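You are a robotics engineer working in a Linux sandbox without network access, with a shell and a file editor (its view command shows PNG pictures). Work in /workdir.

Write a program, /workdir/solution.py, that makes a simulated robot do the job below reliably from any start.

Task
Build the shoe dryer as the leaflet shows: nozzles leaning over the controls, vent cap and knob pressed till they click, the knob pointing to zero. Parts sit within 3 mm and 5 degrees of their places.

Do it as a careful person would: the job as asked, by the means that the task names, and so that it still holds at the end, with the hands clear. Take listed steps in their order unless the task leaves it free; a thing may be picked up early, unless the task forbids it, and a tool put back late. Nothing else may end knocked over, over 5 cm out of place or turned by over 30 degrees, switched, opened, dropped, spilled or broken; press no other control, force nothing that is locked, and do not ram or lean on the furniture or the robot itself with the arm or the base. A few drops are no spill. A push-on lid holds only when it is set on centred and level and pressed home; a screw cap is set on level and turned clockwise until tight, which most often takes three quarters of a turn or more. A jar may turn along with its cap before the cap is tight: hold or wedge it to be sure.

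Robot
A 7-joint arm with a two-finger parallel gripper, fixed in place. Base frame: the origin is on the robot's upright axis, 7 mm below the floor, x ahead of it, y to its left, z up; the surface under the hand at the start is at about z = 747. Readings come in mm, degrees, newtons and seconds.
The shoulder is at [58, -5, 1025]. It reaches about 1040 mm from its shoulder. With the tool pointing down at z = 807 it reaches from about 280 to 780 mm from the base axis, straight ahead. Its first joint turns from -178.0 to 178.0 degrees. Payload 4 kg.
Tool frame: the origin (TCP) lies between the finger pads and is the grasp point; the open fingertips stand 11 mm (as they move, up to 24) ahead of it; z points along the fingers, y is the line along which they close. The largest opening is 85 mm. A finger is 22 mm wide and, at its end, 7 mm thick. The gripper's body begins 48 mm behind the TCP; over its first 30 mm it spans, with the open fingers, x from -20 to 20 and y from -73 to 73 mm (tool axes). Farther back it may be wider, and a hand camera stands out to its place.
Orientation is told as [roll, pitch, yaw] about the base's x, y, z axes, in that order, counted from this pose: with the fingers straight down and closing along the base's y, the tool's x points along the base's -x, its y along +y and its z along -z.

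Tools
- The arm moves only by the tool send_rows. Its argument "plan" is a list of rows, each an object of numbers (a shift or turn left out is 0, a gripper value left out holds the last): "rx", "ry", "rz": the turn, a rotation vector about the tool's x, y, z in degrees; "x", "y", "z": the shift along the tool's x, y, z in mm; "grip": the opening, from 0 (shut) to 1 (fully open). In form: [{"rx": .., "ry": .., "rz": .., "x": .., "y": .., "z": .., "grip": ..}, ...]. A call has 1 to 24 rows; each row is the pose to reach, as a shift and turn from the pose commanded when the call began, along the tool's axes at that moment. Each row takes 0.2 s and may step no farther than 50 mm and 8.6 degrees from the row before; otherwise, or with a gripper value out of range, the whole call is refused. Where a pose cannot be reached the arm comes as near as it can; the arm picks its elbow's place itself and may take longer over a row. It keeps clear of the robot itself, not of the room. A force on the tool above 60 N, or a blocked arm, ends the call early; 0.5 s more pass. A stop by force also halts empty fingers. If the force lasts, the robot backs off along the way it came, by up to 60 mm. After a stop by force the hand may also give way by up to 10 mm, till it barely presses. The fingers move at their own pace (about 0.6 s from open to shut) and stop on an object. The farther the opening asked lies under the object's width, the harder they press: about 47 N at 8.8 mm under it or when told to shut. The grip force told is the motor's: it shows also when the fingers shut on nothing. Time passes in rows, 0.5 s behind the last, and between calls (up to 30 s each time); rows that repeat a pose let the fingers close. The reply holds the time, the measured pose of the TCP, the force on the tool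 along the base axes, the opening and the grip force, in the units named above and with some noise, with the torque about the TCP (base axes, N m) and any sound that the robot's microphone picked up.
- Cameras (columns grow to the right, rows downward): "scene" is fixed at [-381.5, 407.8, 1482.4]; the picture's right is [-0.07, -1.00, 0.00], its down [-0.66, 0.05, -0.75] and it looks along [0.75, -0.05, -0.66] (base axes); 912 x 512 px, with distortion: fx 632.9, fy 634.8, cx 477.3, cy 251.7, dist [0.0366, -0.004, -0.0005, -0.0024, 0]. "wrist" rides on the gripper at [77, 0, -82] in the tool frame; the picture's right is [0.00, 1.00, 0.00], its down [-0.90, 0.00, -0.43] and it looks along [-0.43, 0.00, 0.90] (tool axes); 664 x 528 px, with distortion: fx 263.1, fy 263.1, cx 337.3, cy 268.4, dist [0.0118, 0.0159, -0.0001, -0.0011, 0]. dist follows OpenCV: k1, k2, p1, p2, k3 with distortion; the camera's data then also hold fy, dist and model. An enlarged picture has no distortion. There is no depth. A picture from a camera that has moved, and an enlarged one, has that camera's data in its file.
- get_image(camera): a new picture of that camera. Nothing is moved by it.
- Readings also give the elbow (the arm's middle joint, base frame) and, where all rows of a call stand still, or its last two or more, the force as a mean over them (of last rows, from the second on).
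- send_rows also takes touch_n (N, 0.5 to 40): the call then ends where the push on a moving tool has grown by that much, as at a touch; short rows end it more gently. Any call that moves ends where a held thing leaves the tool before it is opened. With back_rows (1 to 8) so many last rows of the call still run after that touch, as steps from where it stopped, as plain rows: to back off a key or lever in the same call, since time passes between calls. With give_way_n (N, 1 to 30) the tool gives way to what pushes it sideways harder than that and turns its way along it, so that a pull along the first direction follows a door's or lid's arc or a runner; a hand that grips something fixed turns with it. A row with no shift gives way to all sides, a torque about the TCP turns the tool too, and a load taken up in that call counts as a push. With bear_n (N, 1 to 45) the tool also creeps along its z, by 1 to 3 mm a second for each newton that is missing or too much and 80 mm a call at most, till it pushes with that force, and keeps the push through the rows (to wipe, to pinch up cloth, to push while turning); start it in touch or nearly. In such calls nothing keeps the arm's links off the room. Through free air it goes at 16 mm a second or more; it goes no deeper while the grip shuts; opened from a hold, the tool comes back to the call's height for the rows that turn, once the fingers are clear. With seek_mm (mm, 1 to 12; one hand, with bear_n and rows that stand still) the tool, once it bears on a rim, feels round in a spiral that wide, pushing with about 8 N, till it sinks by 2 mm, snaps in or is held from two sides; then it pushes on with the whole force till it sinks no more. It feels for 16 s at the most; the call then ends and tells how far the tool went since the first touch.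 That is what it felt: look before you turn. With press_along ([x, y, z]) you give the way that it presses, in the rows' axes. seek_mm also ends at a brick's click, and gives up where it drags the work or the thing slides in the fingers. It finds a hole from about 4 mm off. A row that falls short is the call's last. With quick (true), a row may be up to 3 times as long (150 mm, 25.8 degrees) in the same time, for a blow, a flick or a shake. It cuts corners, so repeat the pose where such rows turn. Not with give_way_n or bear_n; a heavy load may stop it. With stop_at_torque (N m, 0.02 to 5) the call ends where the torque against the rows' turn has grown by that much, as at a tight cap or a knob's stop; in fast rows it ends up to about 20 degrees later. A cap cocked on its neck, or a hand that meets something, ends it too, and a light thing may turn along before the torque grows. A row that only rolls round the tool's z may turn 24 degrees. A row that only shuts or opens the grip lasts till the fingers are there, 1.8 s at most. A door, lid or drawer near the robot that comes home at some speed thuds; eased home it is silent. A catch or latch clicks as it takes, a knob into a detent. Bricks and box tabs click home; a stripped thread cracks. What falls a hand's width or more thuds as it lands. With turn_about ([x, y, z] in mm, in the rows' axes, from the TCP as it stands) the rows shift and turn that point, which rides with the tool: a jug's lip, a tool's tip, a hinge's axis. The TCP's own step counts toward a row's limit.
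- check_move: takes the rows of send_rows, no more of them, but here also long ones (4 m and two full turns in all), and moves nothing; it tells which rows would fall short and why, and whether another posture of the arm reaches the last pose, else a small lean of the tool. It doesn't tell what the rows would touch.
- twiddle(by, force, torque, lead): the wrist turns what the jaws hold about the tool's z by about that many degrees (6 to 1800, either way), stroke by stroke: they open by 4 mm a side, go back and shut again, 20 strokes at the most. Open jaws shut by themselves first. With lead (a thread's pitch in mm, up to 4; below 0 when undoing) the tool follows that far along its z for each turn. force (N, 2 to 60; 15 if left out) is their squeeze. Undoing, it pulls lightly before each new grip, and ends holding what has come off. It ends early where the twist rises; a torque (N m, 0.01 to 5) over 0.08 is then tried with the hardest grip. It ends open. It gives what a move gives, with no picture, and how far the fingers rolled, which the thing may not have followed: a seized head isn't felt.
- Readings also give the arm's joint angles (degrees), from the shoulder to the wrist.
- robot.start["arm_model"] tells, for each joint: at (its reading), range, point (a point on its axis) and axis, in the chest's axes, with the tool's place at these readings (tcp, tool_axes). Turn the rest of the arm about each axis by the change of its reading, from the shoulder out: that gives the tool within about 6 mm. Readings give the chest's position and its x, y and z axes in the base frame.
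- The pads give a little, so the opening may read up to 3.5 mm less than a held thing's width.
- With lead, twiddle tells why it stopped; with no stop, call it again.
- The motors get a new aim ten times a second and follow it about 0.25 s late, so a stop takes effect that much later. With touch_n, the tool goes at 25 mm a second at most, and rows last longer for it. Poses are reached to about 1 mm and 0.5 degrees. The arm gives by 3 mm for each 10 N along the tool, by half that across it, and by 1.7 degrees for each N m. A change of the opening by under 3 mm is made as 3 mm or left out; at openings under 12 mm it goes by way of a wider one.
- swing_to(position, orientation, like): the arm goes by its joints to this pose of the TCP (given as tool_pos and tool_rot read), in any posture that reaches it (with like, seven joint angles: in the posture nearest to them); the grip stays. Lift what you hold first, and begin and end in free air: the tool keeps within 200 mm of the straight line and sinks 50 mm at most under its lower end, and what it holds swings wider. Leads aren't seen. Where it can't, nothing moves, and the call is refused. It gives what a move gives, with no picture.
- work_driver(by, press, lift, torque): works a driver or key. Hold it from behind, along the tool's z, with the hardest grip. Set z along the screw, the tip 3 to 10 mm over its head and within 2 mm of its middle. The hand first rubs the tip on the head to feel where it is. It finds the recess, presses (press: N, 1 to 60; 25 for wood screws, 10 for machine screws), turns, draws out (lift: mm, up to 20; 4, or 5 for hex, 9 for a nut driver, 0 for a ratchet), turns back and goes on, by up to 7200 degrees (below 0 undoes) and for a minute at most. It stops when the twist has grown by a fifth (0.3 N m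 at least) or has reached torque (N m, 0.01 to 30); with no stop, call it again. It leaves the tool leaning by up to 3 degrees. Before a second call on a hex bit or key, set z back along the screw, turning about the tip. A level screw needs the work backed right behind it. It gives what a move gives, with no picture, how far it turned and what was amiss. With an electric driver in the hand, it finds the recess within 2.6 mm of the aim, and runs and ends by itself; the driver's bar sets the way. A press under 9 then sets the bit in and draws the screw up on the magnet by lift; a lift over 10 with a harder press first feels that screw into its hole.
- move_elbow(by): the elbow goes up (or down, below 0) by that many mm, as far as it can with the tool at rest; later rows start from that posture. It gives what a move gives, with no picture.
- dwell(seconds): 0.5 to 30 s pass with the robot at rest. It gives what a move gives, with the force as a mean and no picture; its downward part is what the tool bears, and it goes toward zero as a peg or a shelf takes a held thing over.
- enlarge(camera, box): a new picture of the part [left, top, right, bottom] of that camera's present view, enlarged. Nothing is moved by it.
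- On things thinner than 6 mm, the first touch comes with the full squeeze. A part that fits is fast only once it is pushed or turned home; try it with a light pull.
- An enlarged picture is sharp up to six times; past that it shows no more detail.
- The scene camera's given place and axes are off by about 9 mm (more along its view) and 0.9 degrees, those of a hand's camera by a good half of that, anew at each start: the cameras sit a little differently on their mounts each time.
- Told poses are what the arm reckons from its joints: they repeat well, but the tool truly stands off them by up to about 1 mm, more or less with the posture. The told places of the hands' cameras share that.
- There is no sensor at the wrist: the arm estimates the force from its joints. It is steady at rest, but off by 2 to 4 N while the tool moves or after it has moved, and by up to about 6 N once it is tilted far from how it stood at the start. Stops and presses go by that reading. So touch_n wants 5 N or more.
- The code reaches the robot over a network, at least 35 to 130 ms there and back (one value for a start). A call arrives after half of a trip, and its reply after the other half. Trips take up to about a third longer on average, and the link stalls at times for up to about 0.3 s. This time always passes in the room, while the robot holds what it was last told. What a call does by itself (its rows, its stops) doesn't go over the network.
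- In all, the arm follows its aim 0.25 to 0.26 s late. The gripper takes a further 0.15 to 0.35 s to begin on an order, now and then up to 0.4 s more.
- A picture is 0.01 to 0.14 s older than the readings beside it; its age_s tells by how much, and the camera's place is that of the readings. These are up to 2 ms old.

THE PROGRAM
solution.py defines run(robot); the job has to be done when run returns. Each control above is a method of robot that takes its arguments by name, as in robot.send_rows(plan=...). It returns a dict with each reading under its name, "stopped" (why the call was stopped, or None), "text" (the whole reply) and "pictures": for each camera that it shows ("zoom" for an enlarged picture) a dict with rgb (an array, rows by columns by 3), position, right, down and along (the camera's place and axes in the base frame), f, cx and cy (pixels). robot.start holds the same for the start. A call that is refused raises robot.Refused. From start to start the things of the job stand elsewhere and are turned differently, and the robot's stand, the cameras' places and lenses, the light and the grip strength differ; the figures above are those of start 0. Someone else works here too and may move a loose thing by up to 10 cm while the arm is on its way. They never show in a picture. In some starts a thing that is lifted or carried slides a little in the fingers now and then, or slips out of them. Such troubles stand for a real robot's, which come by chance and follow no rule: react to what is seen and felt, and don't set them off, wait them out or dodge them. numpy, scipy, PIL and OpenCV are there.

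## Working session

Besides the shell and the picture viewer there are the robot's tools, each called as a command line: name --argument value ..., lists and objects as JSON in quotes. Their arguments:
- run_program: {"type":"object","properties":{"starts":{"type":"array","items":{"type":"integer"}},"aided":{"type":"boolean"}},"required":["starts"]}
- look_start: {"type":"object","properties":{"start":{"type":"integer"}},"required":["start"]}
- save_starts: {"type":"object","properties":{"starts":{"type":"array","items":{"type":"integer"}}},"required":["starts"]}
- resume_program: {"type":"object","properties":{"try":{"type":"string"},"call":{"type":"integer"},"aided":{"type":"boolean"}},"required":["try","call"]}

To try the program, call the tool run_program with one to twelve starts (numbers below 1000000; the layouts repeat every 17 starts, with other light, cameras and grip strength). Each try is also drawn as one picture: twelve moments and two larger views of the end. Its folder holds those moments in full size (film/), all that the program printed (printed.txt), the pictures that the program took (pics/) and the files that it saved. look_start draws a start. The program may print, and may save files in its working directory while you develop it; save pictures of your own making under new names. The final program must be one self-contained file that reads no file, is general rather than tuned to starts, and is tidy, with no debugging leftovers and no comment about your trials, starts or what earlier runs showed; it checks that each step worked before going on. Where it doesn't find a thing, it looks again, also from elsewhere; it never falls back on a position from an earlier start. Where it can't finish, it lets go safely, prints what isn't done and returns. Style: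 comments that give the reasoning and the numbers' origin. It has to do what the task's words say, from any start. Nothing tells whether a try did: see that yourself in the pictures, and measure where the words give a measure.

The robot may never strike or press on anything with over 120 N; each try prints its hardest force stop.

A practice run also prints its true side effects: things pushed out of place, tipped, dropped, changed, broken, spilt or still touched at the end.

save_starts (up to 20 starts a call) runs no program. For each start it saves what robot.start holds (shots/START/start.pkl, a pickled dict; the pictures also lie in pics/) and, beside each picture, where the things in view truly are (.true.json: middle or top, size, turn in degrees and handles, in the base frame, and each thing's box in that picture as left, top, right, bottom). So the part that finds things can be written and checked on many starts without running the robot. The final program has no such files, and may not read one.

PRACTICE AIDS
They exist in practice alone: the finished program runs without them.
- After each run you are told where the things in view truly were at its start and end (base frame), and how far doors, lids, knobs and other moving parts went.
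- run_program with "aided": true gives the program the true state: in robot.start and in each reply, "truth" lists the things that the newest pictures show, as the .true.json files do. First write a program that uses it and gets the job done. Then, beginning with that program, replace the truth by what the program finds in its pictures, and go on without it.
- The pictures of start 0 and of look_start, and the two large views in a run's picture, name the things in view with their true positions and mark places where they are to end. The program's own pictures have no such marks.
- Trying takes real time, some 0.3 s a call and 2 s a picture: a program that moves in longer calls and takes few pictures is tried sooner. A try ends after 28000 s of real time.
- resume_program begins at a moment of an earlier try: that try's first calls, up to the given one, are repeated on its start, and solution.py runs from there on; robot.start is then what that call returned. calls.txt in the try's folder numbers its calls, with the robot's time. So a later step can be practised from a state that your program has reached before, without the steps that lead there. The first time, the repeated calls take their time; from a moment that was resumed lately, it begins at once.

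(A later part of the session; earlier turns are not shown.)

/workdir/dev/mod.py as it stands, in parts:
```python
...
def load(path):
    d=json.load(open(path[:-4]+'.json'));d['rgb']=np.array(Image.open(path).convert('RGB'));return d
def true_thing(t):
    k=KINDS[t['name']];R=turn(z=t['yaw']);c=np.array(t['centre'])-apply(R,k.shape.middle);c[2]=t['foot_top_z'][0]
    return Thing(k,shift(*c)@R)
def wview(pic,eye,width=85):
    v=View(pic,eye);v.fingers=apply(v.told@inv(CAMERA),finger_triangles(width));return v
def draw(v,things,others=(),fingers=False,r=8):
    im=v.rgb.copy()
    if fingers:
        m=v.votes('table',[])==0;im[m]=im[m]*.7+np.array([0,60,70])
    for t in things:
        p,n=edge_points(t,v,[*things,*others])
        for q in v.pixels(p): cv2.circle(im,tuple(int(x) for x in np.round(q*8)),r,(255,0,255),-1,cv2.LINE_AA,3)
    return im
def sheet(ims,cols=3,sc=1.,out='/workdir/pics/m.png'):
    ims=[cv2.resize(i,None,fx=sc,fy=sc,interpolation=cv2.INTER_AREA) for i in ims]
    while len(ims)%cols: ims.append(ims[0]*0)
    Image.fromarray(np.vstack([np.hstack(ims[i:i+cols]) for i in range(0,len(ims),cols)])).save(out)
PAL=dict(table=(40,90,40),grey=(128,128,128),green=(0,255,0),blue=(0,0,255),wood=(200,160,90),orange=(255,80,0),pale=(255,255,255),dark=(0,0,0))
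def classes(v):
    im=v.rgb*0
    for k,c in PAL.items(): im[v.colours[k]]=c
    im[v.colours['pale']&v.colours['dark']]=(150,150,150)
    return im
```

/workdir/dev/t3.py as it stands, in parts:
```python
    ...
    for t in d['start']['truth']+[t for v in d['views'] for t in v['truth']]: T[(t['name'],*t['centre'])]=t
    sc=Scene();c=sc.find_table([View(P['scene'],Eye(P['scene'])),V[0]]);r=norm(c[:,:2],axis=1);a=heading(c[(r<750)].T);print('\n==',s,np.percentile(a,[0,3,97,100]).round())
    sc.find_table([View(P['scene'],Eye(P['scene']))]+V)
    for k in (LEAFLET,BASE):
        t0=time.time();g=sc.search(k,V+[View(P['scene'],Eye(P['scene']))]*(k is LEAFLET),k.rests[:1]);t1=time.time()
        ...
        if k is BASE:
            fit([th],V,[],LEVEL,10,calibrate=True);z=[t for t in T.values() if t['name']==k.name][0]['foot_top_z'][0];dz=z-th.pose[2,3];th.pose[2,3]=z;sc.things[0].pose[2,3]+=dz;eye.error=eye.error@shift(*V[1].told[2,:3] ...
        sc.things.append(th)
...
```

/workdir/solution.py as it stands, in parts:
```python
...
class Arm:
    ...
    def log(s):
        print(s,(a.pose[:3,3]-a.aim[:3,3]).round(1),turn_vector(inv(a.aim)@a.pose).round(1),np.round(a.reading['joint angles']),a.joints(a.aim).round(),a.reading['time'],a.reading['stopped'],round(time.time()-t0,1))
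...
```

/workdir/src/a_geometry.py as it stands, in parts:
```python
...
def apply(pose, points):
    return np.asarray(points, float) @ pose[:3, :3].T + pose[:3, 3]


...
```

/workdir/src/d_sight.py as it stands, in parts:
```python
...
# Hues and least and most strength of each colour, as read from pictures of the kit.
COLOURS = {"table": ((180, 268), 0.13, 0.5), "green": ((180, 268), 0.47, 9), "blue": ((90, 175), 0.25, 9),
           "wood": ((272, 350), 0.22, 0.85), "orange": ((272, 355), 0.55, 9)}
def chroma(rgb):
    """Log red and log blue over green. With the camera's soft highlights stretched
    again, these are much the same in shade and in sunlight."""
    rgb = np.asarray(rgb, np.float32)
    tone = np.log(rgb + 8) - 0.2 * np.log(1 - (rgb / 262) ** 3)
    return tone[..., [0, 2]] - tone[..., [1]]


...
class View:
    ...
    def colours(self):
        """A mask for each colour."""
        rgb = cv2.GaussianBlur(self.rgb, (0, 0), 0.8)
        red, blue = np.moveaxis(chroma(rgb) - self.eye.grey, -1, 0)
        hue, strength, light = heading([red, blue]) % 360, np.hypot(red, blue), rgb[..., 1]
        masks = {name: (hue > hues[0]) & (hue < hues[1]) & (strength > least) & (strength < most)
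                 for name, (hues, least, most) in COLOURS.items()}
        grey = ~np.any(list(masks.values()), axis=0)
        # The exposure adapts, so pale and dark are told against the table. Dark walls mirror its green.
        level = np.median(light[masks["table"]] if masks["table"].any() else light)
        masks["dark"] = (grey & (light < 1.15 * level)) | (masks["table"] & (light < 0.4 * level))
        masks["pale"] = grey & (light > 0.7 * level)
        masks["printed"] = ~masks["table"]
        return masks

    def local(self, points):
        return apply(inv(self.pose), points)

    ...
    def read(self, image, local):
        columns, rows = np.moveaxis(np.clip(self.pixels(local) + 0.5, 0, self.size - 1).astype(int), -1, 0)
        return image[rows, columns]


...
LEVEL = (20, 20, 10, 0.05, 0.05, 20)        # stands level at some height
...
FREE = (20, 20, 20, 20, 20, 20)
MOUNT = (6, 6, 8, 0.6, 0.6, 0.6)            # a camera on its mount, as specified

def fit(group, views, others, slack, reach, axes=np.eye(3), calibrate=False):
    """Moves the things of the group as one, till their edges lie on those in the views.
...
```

View /workdir/pics/m.png

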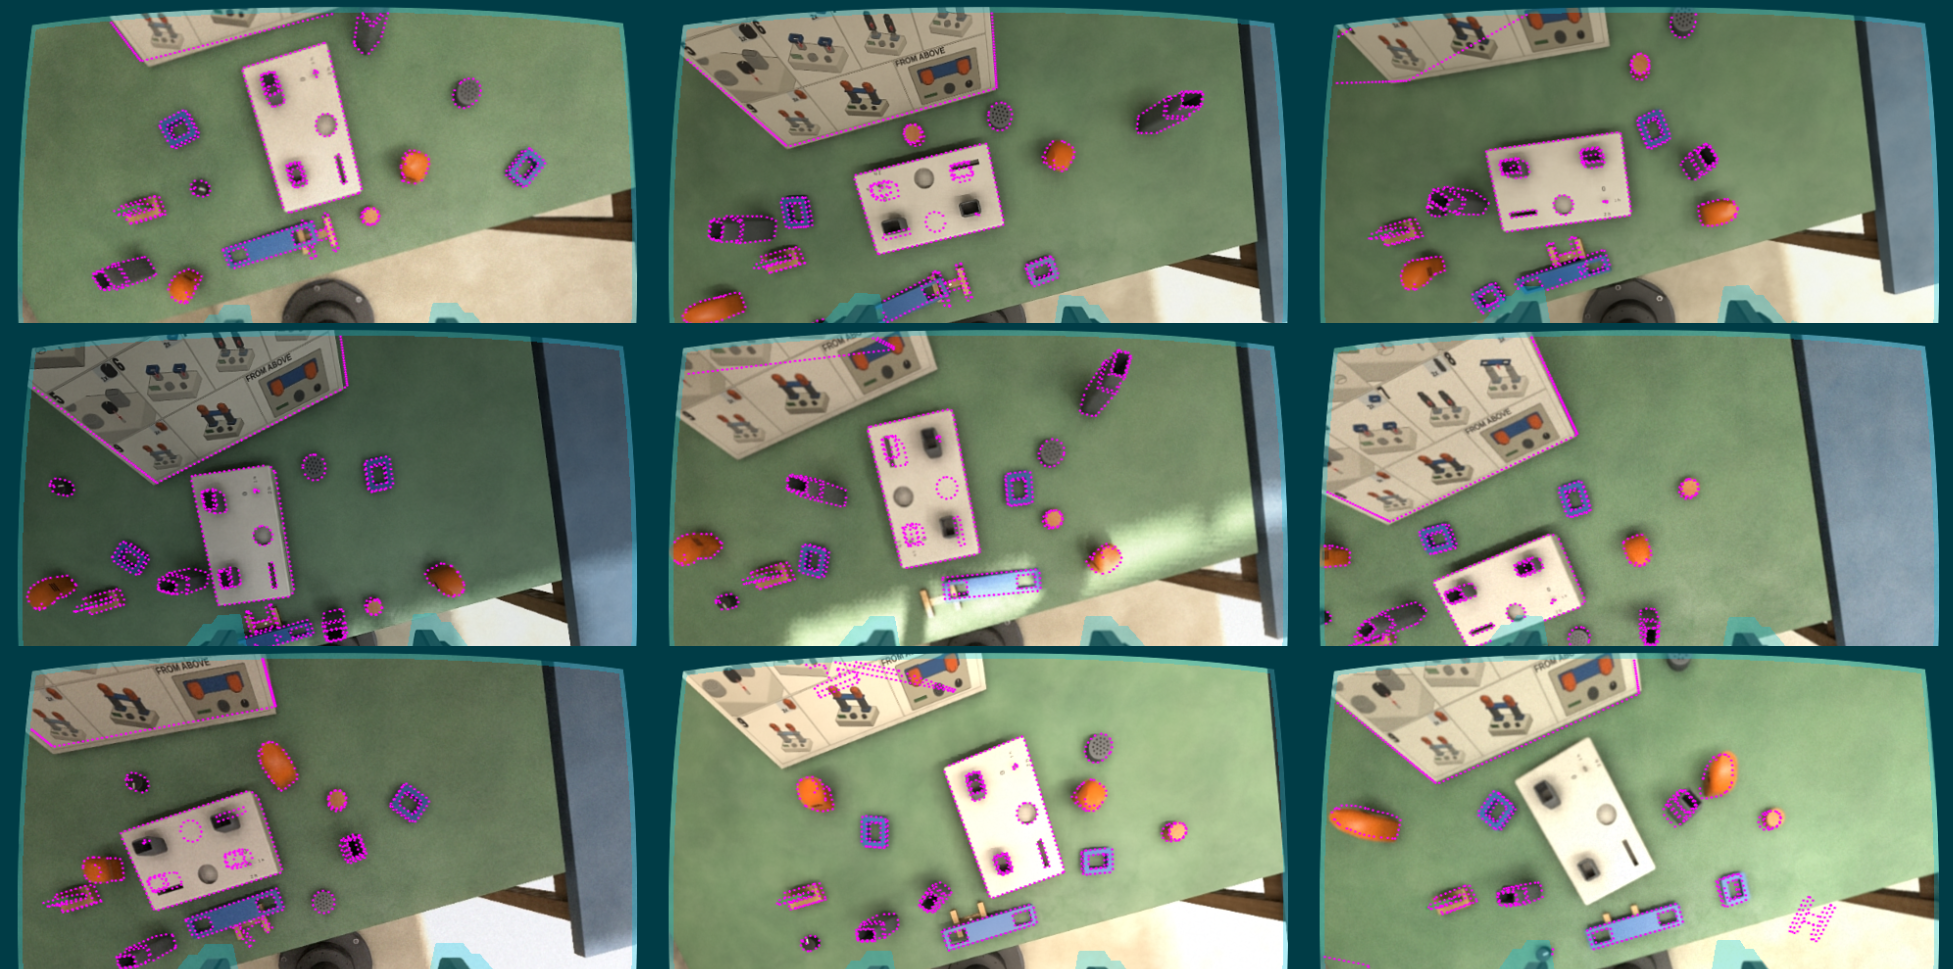

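```bash
cd /workdir/dev && sed -i "s/c=sc.find_table(\[View(P\['scene'\],Eye(P\['scene'\])),V\[0\]\]);/sc.find_table([View(P['scene'],Eye(P['scene'])),V[0]]);c=sc.table;/; s/3,.98)/3,.7)/" t3.py && python t3.py 1 4 5 6 11 13 19 24 26
```

```text
== 1 [-21. -14.  74.  80.]
leaflet 0.51/0.00 s0.55|  cal 0.84 [-4.8 -0.9 -0.8] [0.18 0.2  0.53]
base 0.76/0.00 s0.52| 
== 4 [-53. -44.  62.  69.]
leaflet 0.52/0.47 s0.65|  cal 0.88 [ 5.   5.3 -3.2] [ 0.51  0.2  -0.64]
base 0.67/0.00 s0.45| 
== 5 [-27. -19.  77.  82.]
leaflet 0.50/0.00 s0.78|  cal 0.87 [-0.6  7.2 -2.6] [0.32 0.01 0.19]
base 0.76/0.00 s0.73| 
== 6 [-36. -29.  68.  76.]
leaflet 0.58/0.00 s0.73|  cal 0.9 [ 2.3  4.1 -8.6] [ 0.25 -0.16  0.33]
base 0.69/0.00 s0.70| 
== 11 [  3.   7. 105. 111.]
leaflet 0.56/0.00 s0.61|  cal 0.84 [-2.5  5.9  3.1] [ 0.68 -0.53  0.01]
base 0.67/0.00 s0.55| 
== 13 [-24. -19.  71.  77.]
leaflet 0.66/0.00 s0.66|  cal 0.78 [-1.2  4.   1.1] [ 0.18 -0.15 -0.42]
base 0.55/0.00 s0.63| 
== 19 [  2.   7.  94. 101.]
leaflet 0.58/0.00 s0.85|  cal 0.89 [-1.5  2.9 10.2] [-0.41  0.07  0.14]
base 0.72/0.00 s0.60| 
== 24 [ -6.   2. 105. 115.]
leaflet 0.52/0.00 s0.64|  cal 0.88 [-0.1 -0.6  1.4] [ 0.36 -0.67  0.14]
base 0.53/0.00 s0.51| 
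== 26 [ -3.   3. 102. 111.]
leaflet 0.53/0.00 s0.64|  cal 0.26 [  1.1   9.3 -21.5] [ 0.52 -0.26  1.16]
base 0.42/0.00 s0.21 [ 2. -7.  1.] -5| 
```

View /workdir/pics/m.png

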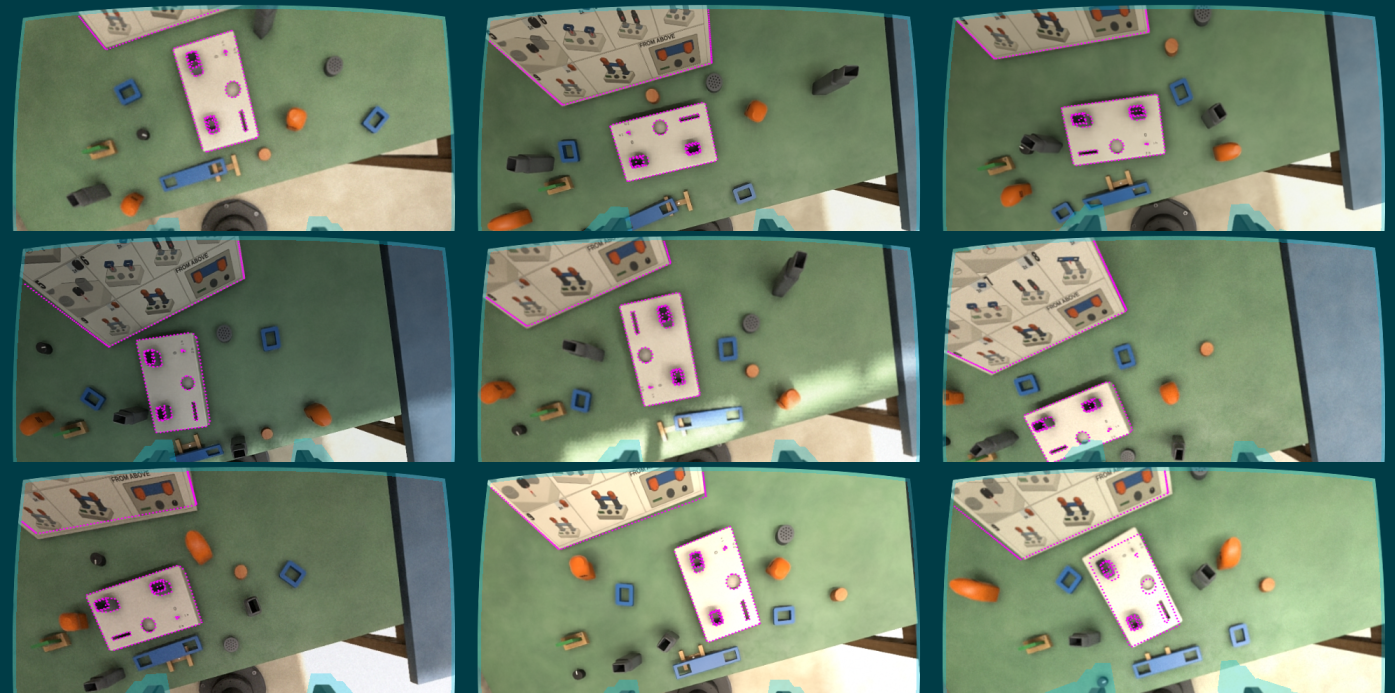

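```bash
cd /workdir/dev && cat > t1.py <<'E'
from mod import *
ims=[]
for s in (24,26,13):
    d=pickle.load(open(f'/workdir/runs/006_start{s}/views.pkl','rb'))
    eye=Eye(d['start']['pictures']['wrist'])
    t=[t for t in d['start']['truth'] if t['name']=='dryer base'][0];b=true_thing(t)
    for pic in (d['start']['pictures']['wrist'],d['views'][1]['pic']):
        v=wview(pic,eye)
        q=v.read(v.rgb,v.local(apply(b.pose,[[0,20,52],[30,0,52],[-30,0,52]])))
        print(s,eye.grey.round(2),q.tolist(),(chroma(q)-eye.grey).round(2).tolist(),np.median(v.rgb[v.colours['table']],0))
        ims+=[draw(v,[b]),classes(v)]
sheet(ims,4,.7)
E
python t1.py
```

```text
24 [ 0.04 -0.13] [[211, 199, 177], [211, 200, 178], [208, 195, 173]] [[0.05000000074505806, -0.029999999329447746], [0.03999999910593033, -0.029999999329447746], [0.05999999865889549, -0.019999999552965164]] [106. 126.  89.]Traceback (most recent call last):
  File "/workdir/dev/t1.py", line 11, in <module>
    ims+=[draw(v,[b]),classes(v)]
                      ~~~~~~~^^^
  File "/workdir/dev/mod.py", line 32, in classes
    for k,c in PAL.items(): im[v.colours[k]]=c
                               ~~~~~~~~~^^^
KeyError: 'grey'
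```

View /workdir/pics/m.png

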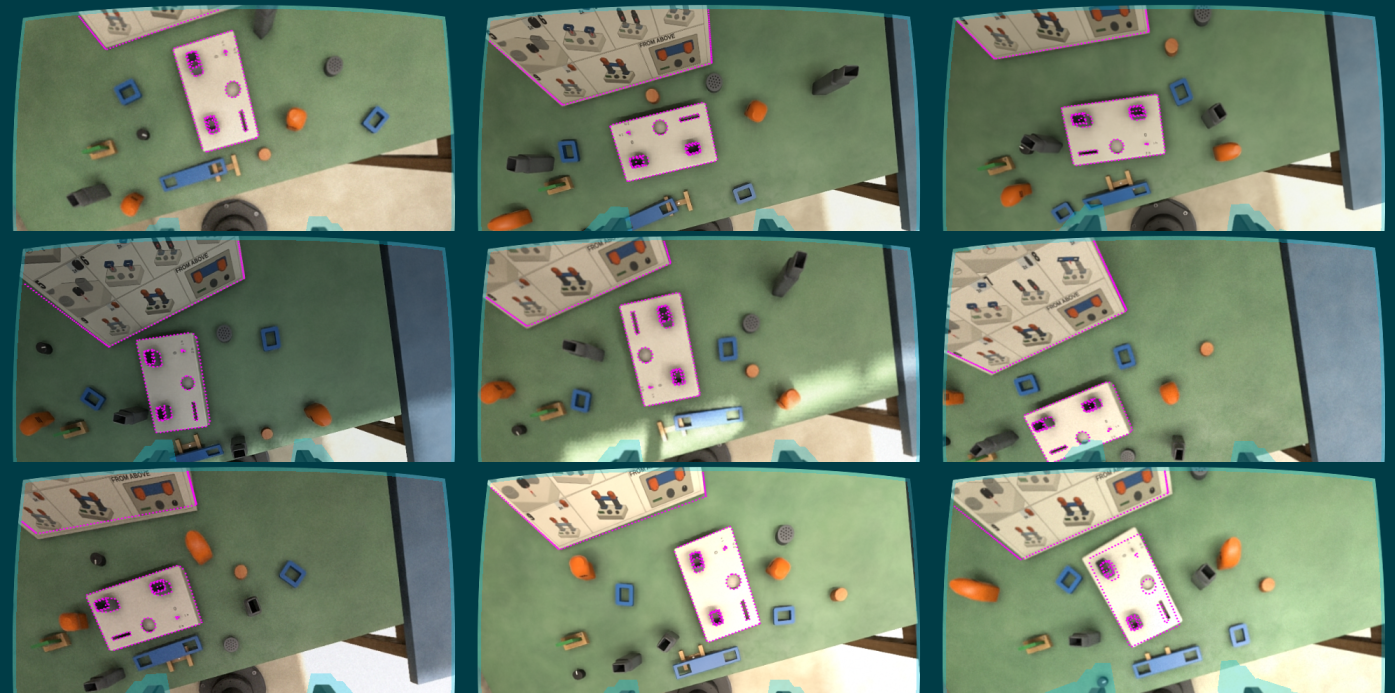

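```bash
cd /workdir/dev && sed -i 's/grey=(128,128,128),//' mod.py && sed -i 's/(chroma(q)-eye.grey).round(2).tolist()/(chroma(q)-eye.grey).mean(0).round(2)/; s/q.tolist()/q.mean(0).round()/' t1.py && python t1.py
```

```text
24 [ 0.04 -0.13] [210. 198. 176.] [ 0.05 -0.03] [106. 126.  89.]
24 [ 0.04 -0.13] [255. 255. 240.] [-0.04 -0.14] [140. 164. 119.]
26 [-0.01 -0.13] [253. 249. 220.] [ 0.09 -0.21] [133. 162. 118.]
26 [-0.01 -0.13] [255. 255. 240.] [ 0.01 -0.14] [139. 168. 123.]
13 [ 0.02 -0.11] [248. 233. 207.] [ 0.16 -0.12] [121. 145. 107.]
13 [ 0.02 -0.11] [252. 238. 210.] [ 0.21 -0.15] [119. 142. 105.]
```

View /workdir/pics/m.png

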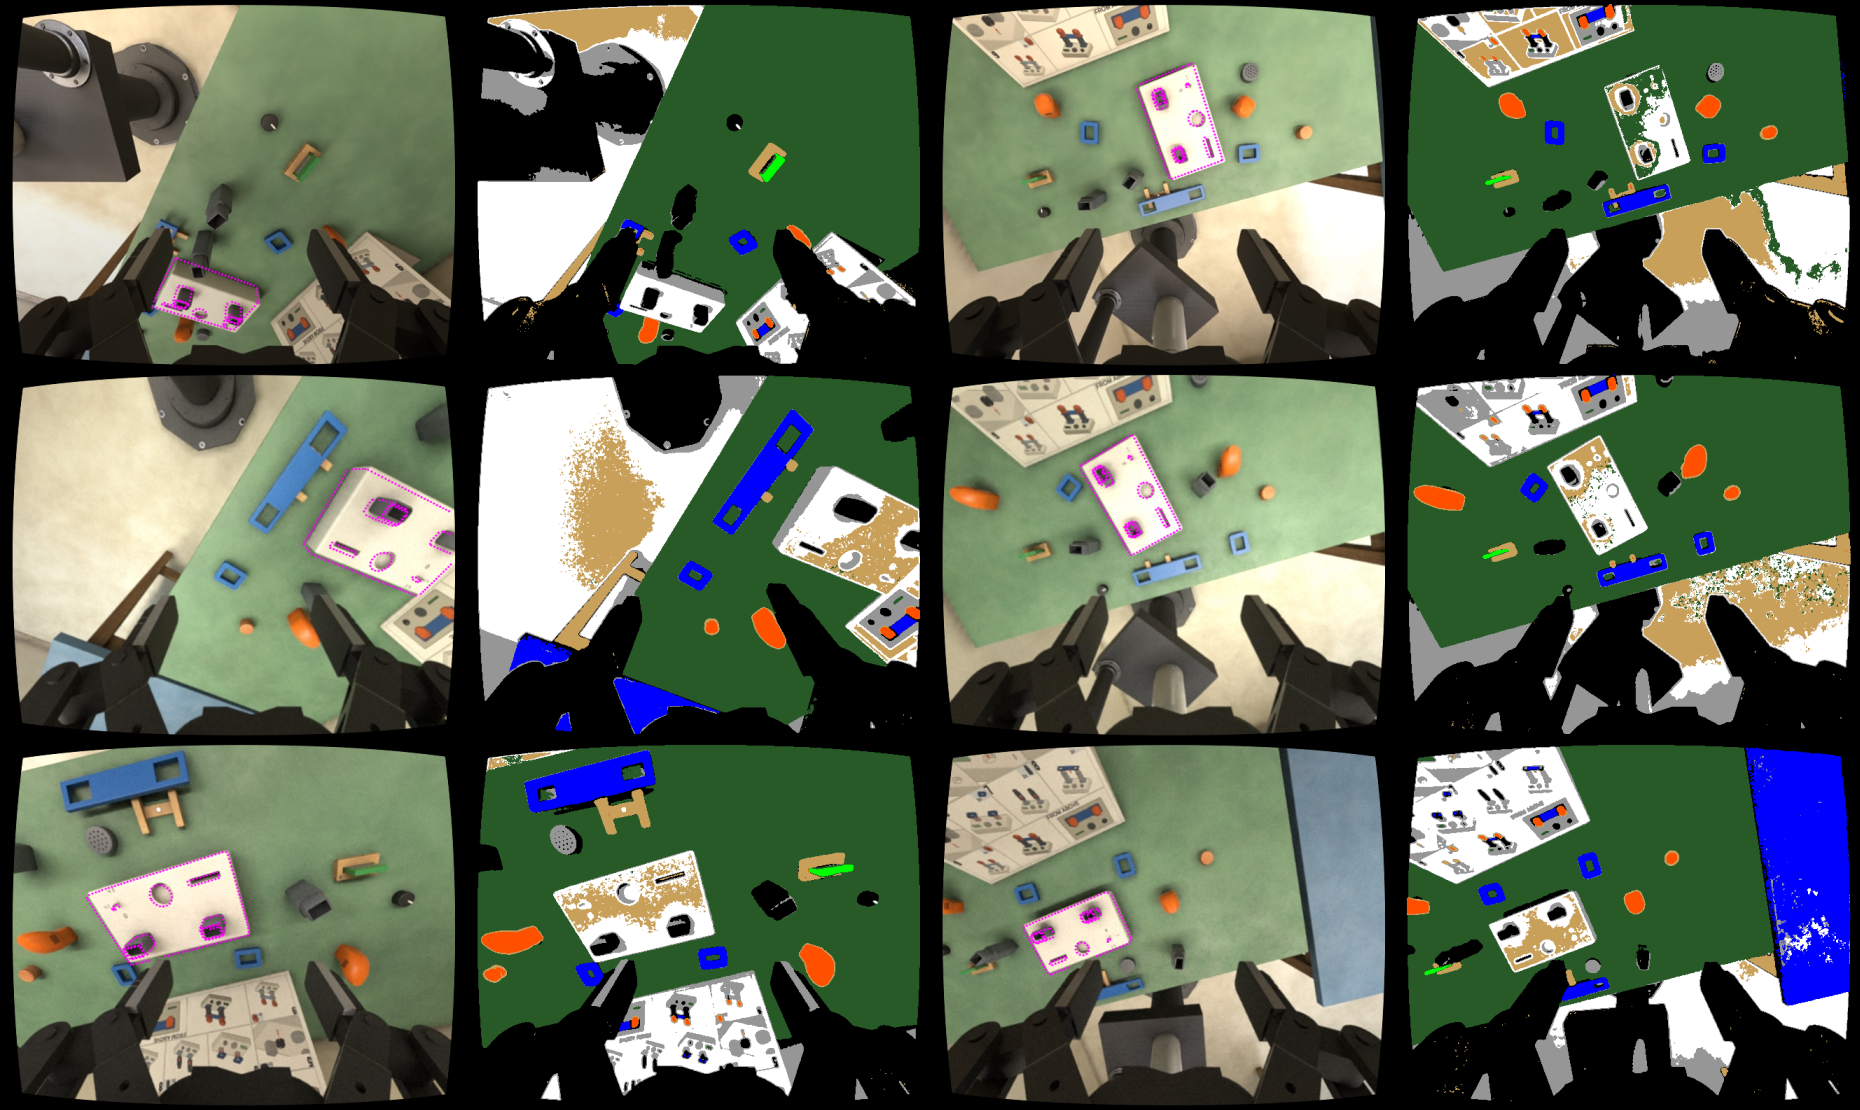

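```bash
cd /workdir && python - <<'E'
s=open('src/d_sight.py').read()
s=s.replace("0.2 * np.log(1 - (rgb / 262) ** 3)","0.2 * np.log(1 - (rgb / 275) ** 3)")
s=s.replace('"table": ((180, 268), 0.13, 0.5), "green": ((180, 268), 0.47, 9)','"table": ((180, 258), 0.13, 0.5), "green": ((180, 268), 0.47, 9)')
s=s.replace('''        grey = ~np.any(list(masks.values()), axis=0)
''','''        grey = (strength < 0.28) & ~masks["table"]
''')
s=s.replace('''masks["pale"] = grey & (light > 0.7 * level)''','''masks["pale"] = (grey & (light > 0.7 * level)) | (rgb.min(axis=2) > 225)''')
s=s.replace("MOUNT = (6, 6, 8,","MOUNT = (6, 6, 10,")
open('src/d_sight.py','w').write(s)
s=open('dev/t3.py').read()
s=s.replace("fit([th],V,[],LEVEL,10,calibrate=True);z=","fit([th],V,[],LEVEL,25,calibrate=True);z=")
s=s.replace("for k in (LEAFLET,BASE):","for k in (LEAFLET,BASE,NOZZLE,NOZZLE,BRIDGE,COLLAR,COLLAR,FILTER,HOLDER,PUCK,REST,DUCT,DUCT,CAP,KNOB):")
open('dev/t3.py','w').write(s)
E
cd dev && (python t3.py 11 13 > /tmp/o1 & python t3.py 24 26; wait; cat /tmp/o1)
```

```text
== 24 [ -6.   2. 105. 115.]
leaflet 0.51/0.00 s0.66|  cal 0.88 [-0.1 -0.6  1.4] [ 0.36 -0.67  0.13]
base 0.71/0.00 s0.50| nozzle 0.77/0.75 s0.84| nozzle 0.77/0.21 s0.87| bridge 0.58/0.32 s0.95| collar 0.75/0.72 s0.95| collar 0.75/0.37 s0.93| filter 0.66/0.00 s0.70| holder 0.68/0.45 s0.92| puck 0.70/0.36 s0.94| rest 0.18/0.00 s0.40| duct 0.76/0.74 s0.69| duct 0.76/0.53 s0.60| cap 0.77/0.40 s0.86| knob 0.61/0.51 s0.77| 
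== 26 [ -2.   4. 102. 111.]
leaflet 0.54/0.00 s0.64|  cal 0.82 [-5.   0.1  1.5] [-0.05 -0.21  0.26]
base 0.60/0.00 s0.36| nozzle 0.80/0.61 s0.93| nozzle 0.61/0.22 s0.87| bridge 0.52/0.24 s0.98| collar 0.75/0.75 s0.91| collar 0.75/0.00 s0.90| filter 0.58/0.00 s0.72| holder 0.72/0.45 s0.80| puck 0.80/0.00 s0.89| bridge rest none
duct 0.74/0.74 s0.61| duct 0.74/0.39 s0.58| cap 0.67/0.49 s0.84| knob 0.63/0.45 s0.83| 
== 11 [  3.   7. 105. 111.]
leaflet 0.55/0.00 s0.61|  cal 0.84 [-2.5  6.1  3.2] [ 0.7  -0.53  0.01]
base 0.67/0.00 s0.55| nozzle 0.78/0.51 s0.67| nozzle 0.51/0.00 s0.79| bridge 0.58/0.21 s0.70| collar 0.75/0.68 s0.91| collar 0.68/0.20 s0.92| filter 0.61/0.00 s0.75 [ 1. -0. -3.] 0| holder 0.71/0.42 s0.87| puck 0.76/0.44 s0.91| bridge rest none
duct 0.79/0.76 s0.64| duct 0.76/0.43 s0.63| cap 0.68/0.44 s0.77| knob 0.63/0.49 s0.84| 
== 13 [-24. -19.  71.  77.]
leaflet 0.66/0.00 s0.66|  cal 0.78 [-1.2  4.   1.1] [ 0.17 -0.15 -0.43]
base 0.72/0.00 s0.62| nozzle 0.78/0.73 s0.94| nozzle 0.73/0.19 s0.86| bridge 0.68/0.23 s0.54| collar 0.71/0.67 s0.93| collar 0.67/0.00 s0.91| filter 0.52/0.00 s0.77| holder 0.55/0.50 s0.78| puck 0.77/0.42 s0.88| rest 0.46/0.00 s0.44| duct 0.81/0.69 s0.57| duct 0.69/0.41 s0.66| cap 0.79/0.41 s0.79| knob 0.70/0.49 s0.86 [3. 1. 0.] 0| 
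```

```bash
cd /workdir && ls runs/005_start15/pics | sed -n '1,200p' | grep png | tr '\n' ' '; sed -n '76,94p' runs/005_start15/calls.txt | cut -c1-200; cat runs/005_start15/pics/080_zoom.json; python - <<'E'
import json,glob,numpy as np
for s in range(17):
    T={}
    for f in glob.glob(f'/workdir/shots/{s}/pics/*.true.json'):
        t=json.load(open(f));t=t if isinstance(t,list) else t['things']
        for x in t:T[x['name']]=x
    b,r=T['dryer base'],T.get('duct bridge')
    print(s,'base r',round(np.hypot(*b['centre'][:2])),'az',round(np.degrees(np.arctan2(b['centre'][1],b['centre'][0]-60))),'yaw',b['yaw'],'bridge',r and (r['tilt'],np.array(r['foot_top_z'])-b['foot_top_z'][0]))
E
```

```text
000_scene.png 000_wrist.png 004_zoom.png 007_zoom.png 011_zoom.png 015_zoom.png 018_zoom.png 022_zoom.png 025_zoom.png 029_zoom.png 032_zoom.png 036_zoom.png 040_zoom.png 043_zoom.png 070_zoom.png 072_zoom.png 074_zoom.png 076_zoom.png 080_zoom.png 082_zoom.png 084_zoom.png 088_zoom.png 090_zoom.png 092_zoom.png 100_wrist.png 103_zoom.png 118_wrist.png 121_zoom.png 136_wrist.png 139_zoom.png 153_wrist.png 76 84.3 s send_rows
77 84.3 s enlarge
78 86.3 s send_rows
79 86.3 s enlarge
80 89.3 s send_rows
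81 90.4 s move_elbow
82 92.8 s send_rows
83 94.6 s send_rows
84 97.0 s send_rows
85 97.0 s get_image
86 101.5 s send_rows
87 101.7 s enlarge
88 105.3 s send_rows
89 107.3 s move_elbow
90 109.4 s send_rows
91 111.2 s send_rows
92 112.3 s send_rows
93 113.9 s send_rows
94 116.2 s send_rows
{"position": [401.0, -327.0, 1602.5], "right": [0.9997, 0.0259, 0.0], "down": [0.0196, -0.7554, -0.655], "along": [-0.017, 0.6548, -0.7556], "f": 1634.9, "cx": 388.6, "cy": 460.2, "age_s": 0.124}0 base r 557 az 44 yaw -59.0 bridge (5, array([ 0., 25.]))
1 base r 709 az 21 yaw 32.0 bridge (4, array([ 0., 23.]))
2 base r 602 az 50 yaw -48.0 bridge (0, array([12., 20.]))
3 base r 550 az 57 yaw -34.0 bridge (7, array([ 0., 32.]))
4 base r 598 az 4 yaw 98.0 bridge (4, array([ 0., 23.]))
5 base r 627 az 30 yaw -67.0 bridge (29, array([ 0., 28.]))
6 base r 592 az 17 yaw 6.0 bridge (30, array([ 0., 29.]))
7 base r 628 az 39 yaw 63.0 bridge (7, array([ 0., 32.]))
8 base r 619 az 53 yaw -38.0 bridge (0, array([12., 20.]))
9 base r 614 az 49 yaw 68.0 bridge (0, array([12., 20.]))
10 base r 661 az 48 yaw -130.0 bridge (20, array([ 0., 22.]))
11 base r 635 az 52 yaw -128.0 bridge (4, array([ 0., 22.]))
12 base r 583 az 9 yaw -83.0 bridge (7, array([ 0., 32.]))
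13 base r 518 az 26 yaw -74.0 bridge (23, array([ 0., 24.]))
14 base r 636 az 55 yaw -28.0 bridge (0, array([12., 20.]))
15 base r 605 az 62 yaw -125.0 bridge (7, array([ 0., 31.]))
16 base r 539 az 53 yaw -33.0 bridge (0, array([12., 20.]))
```

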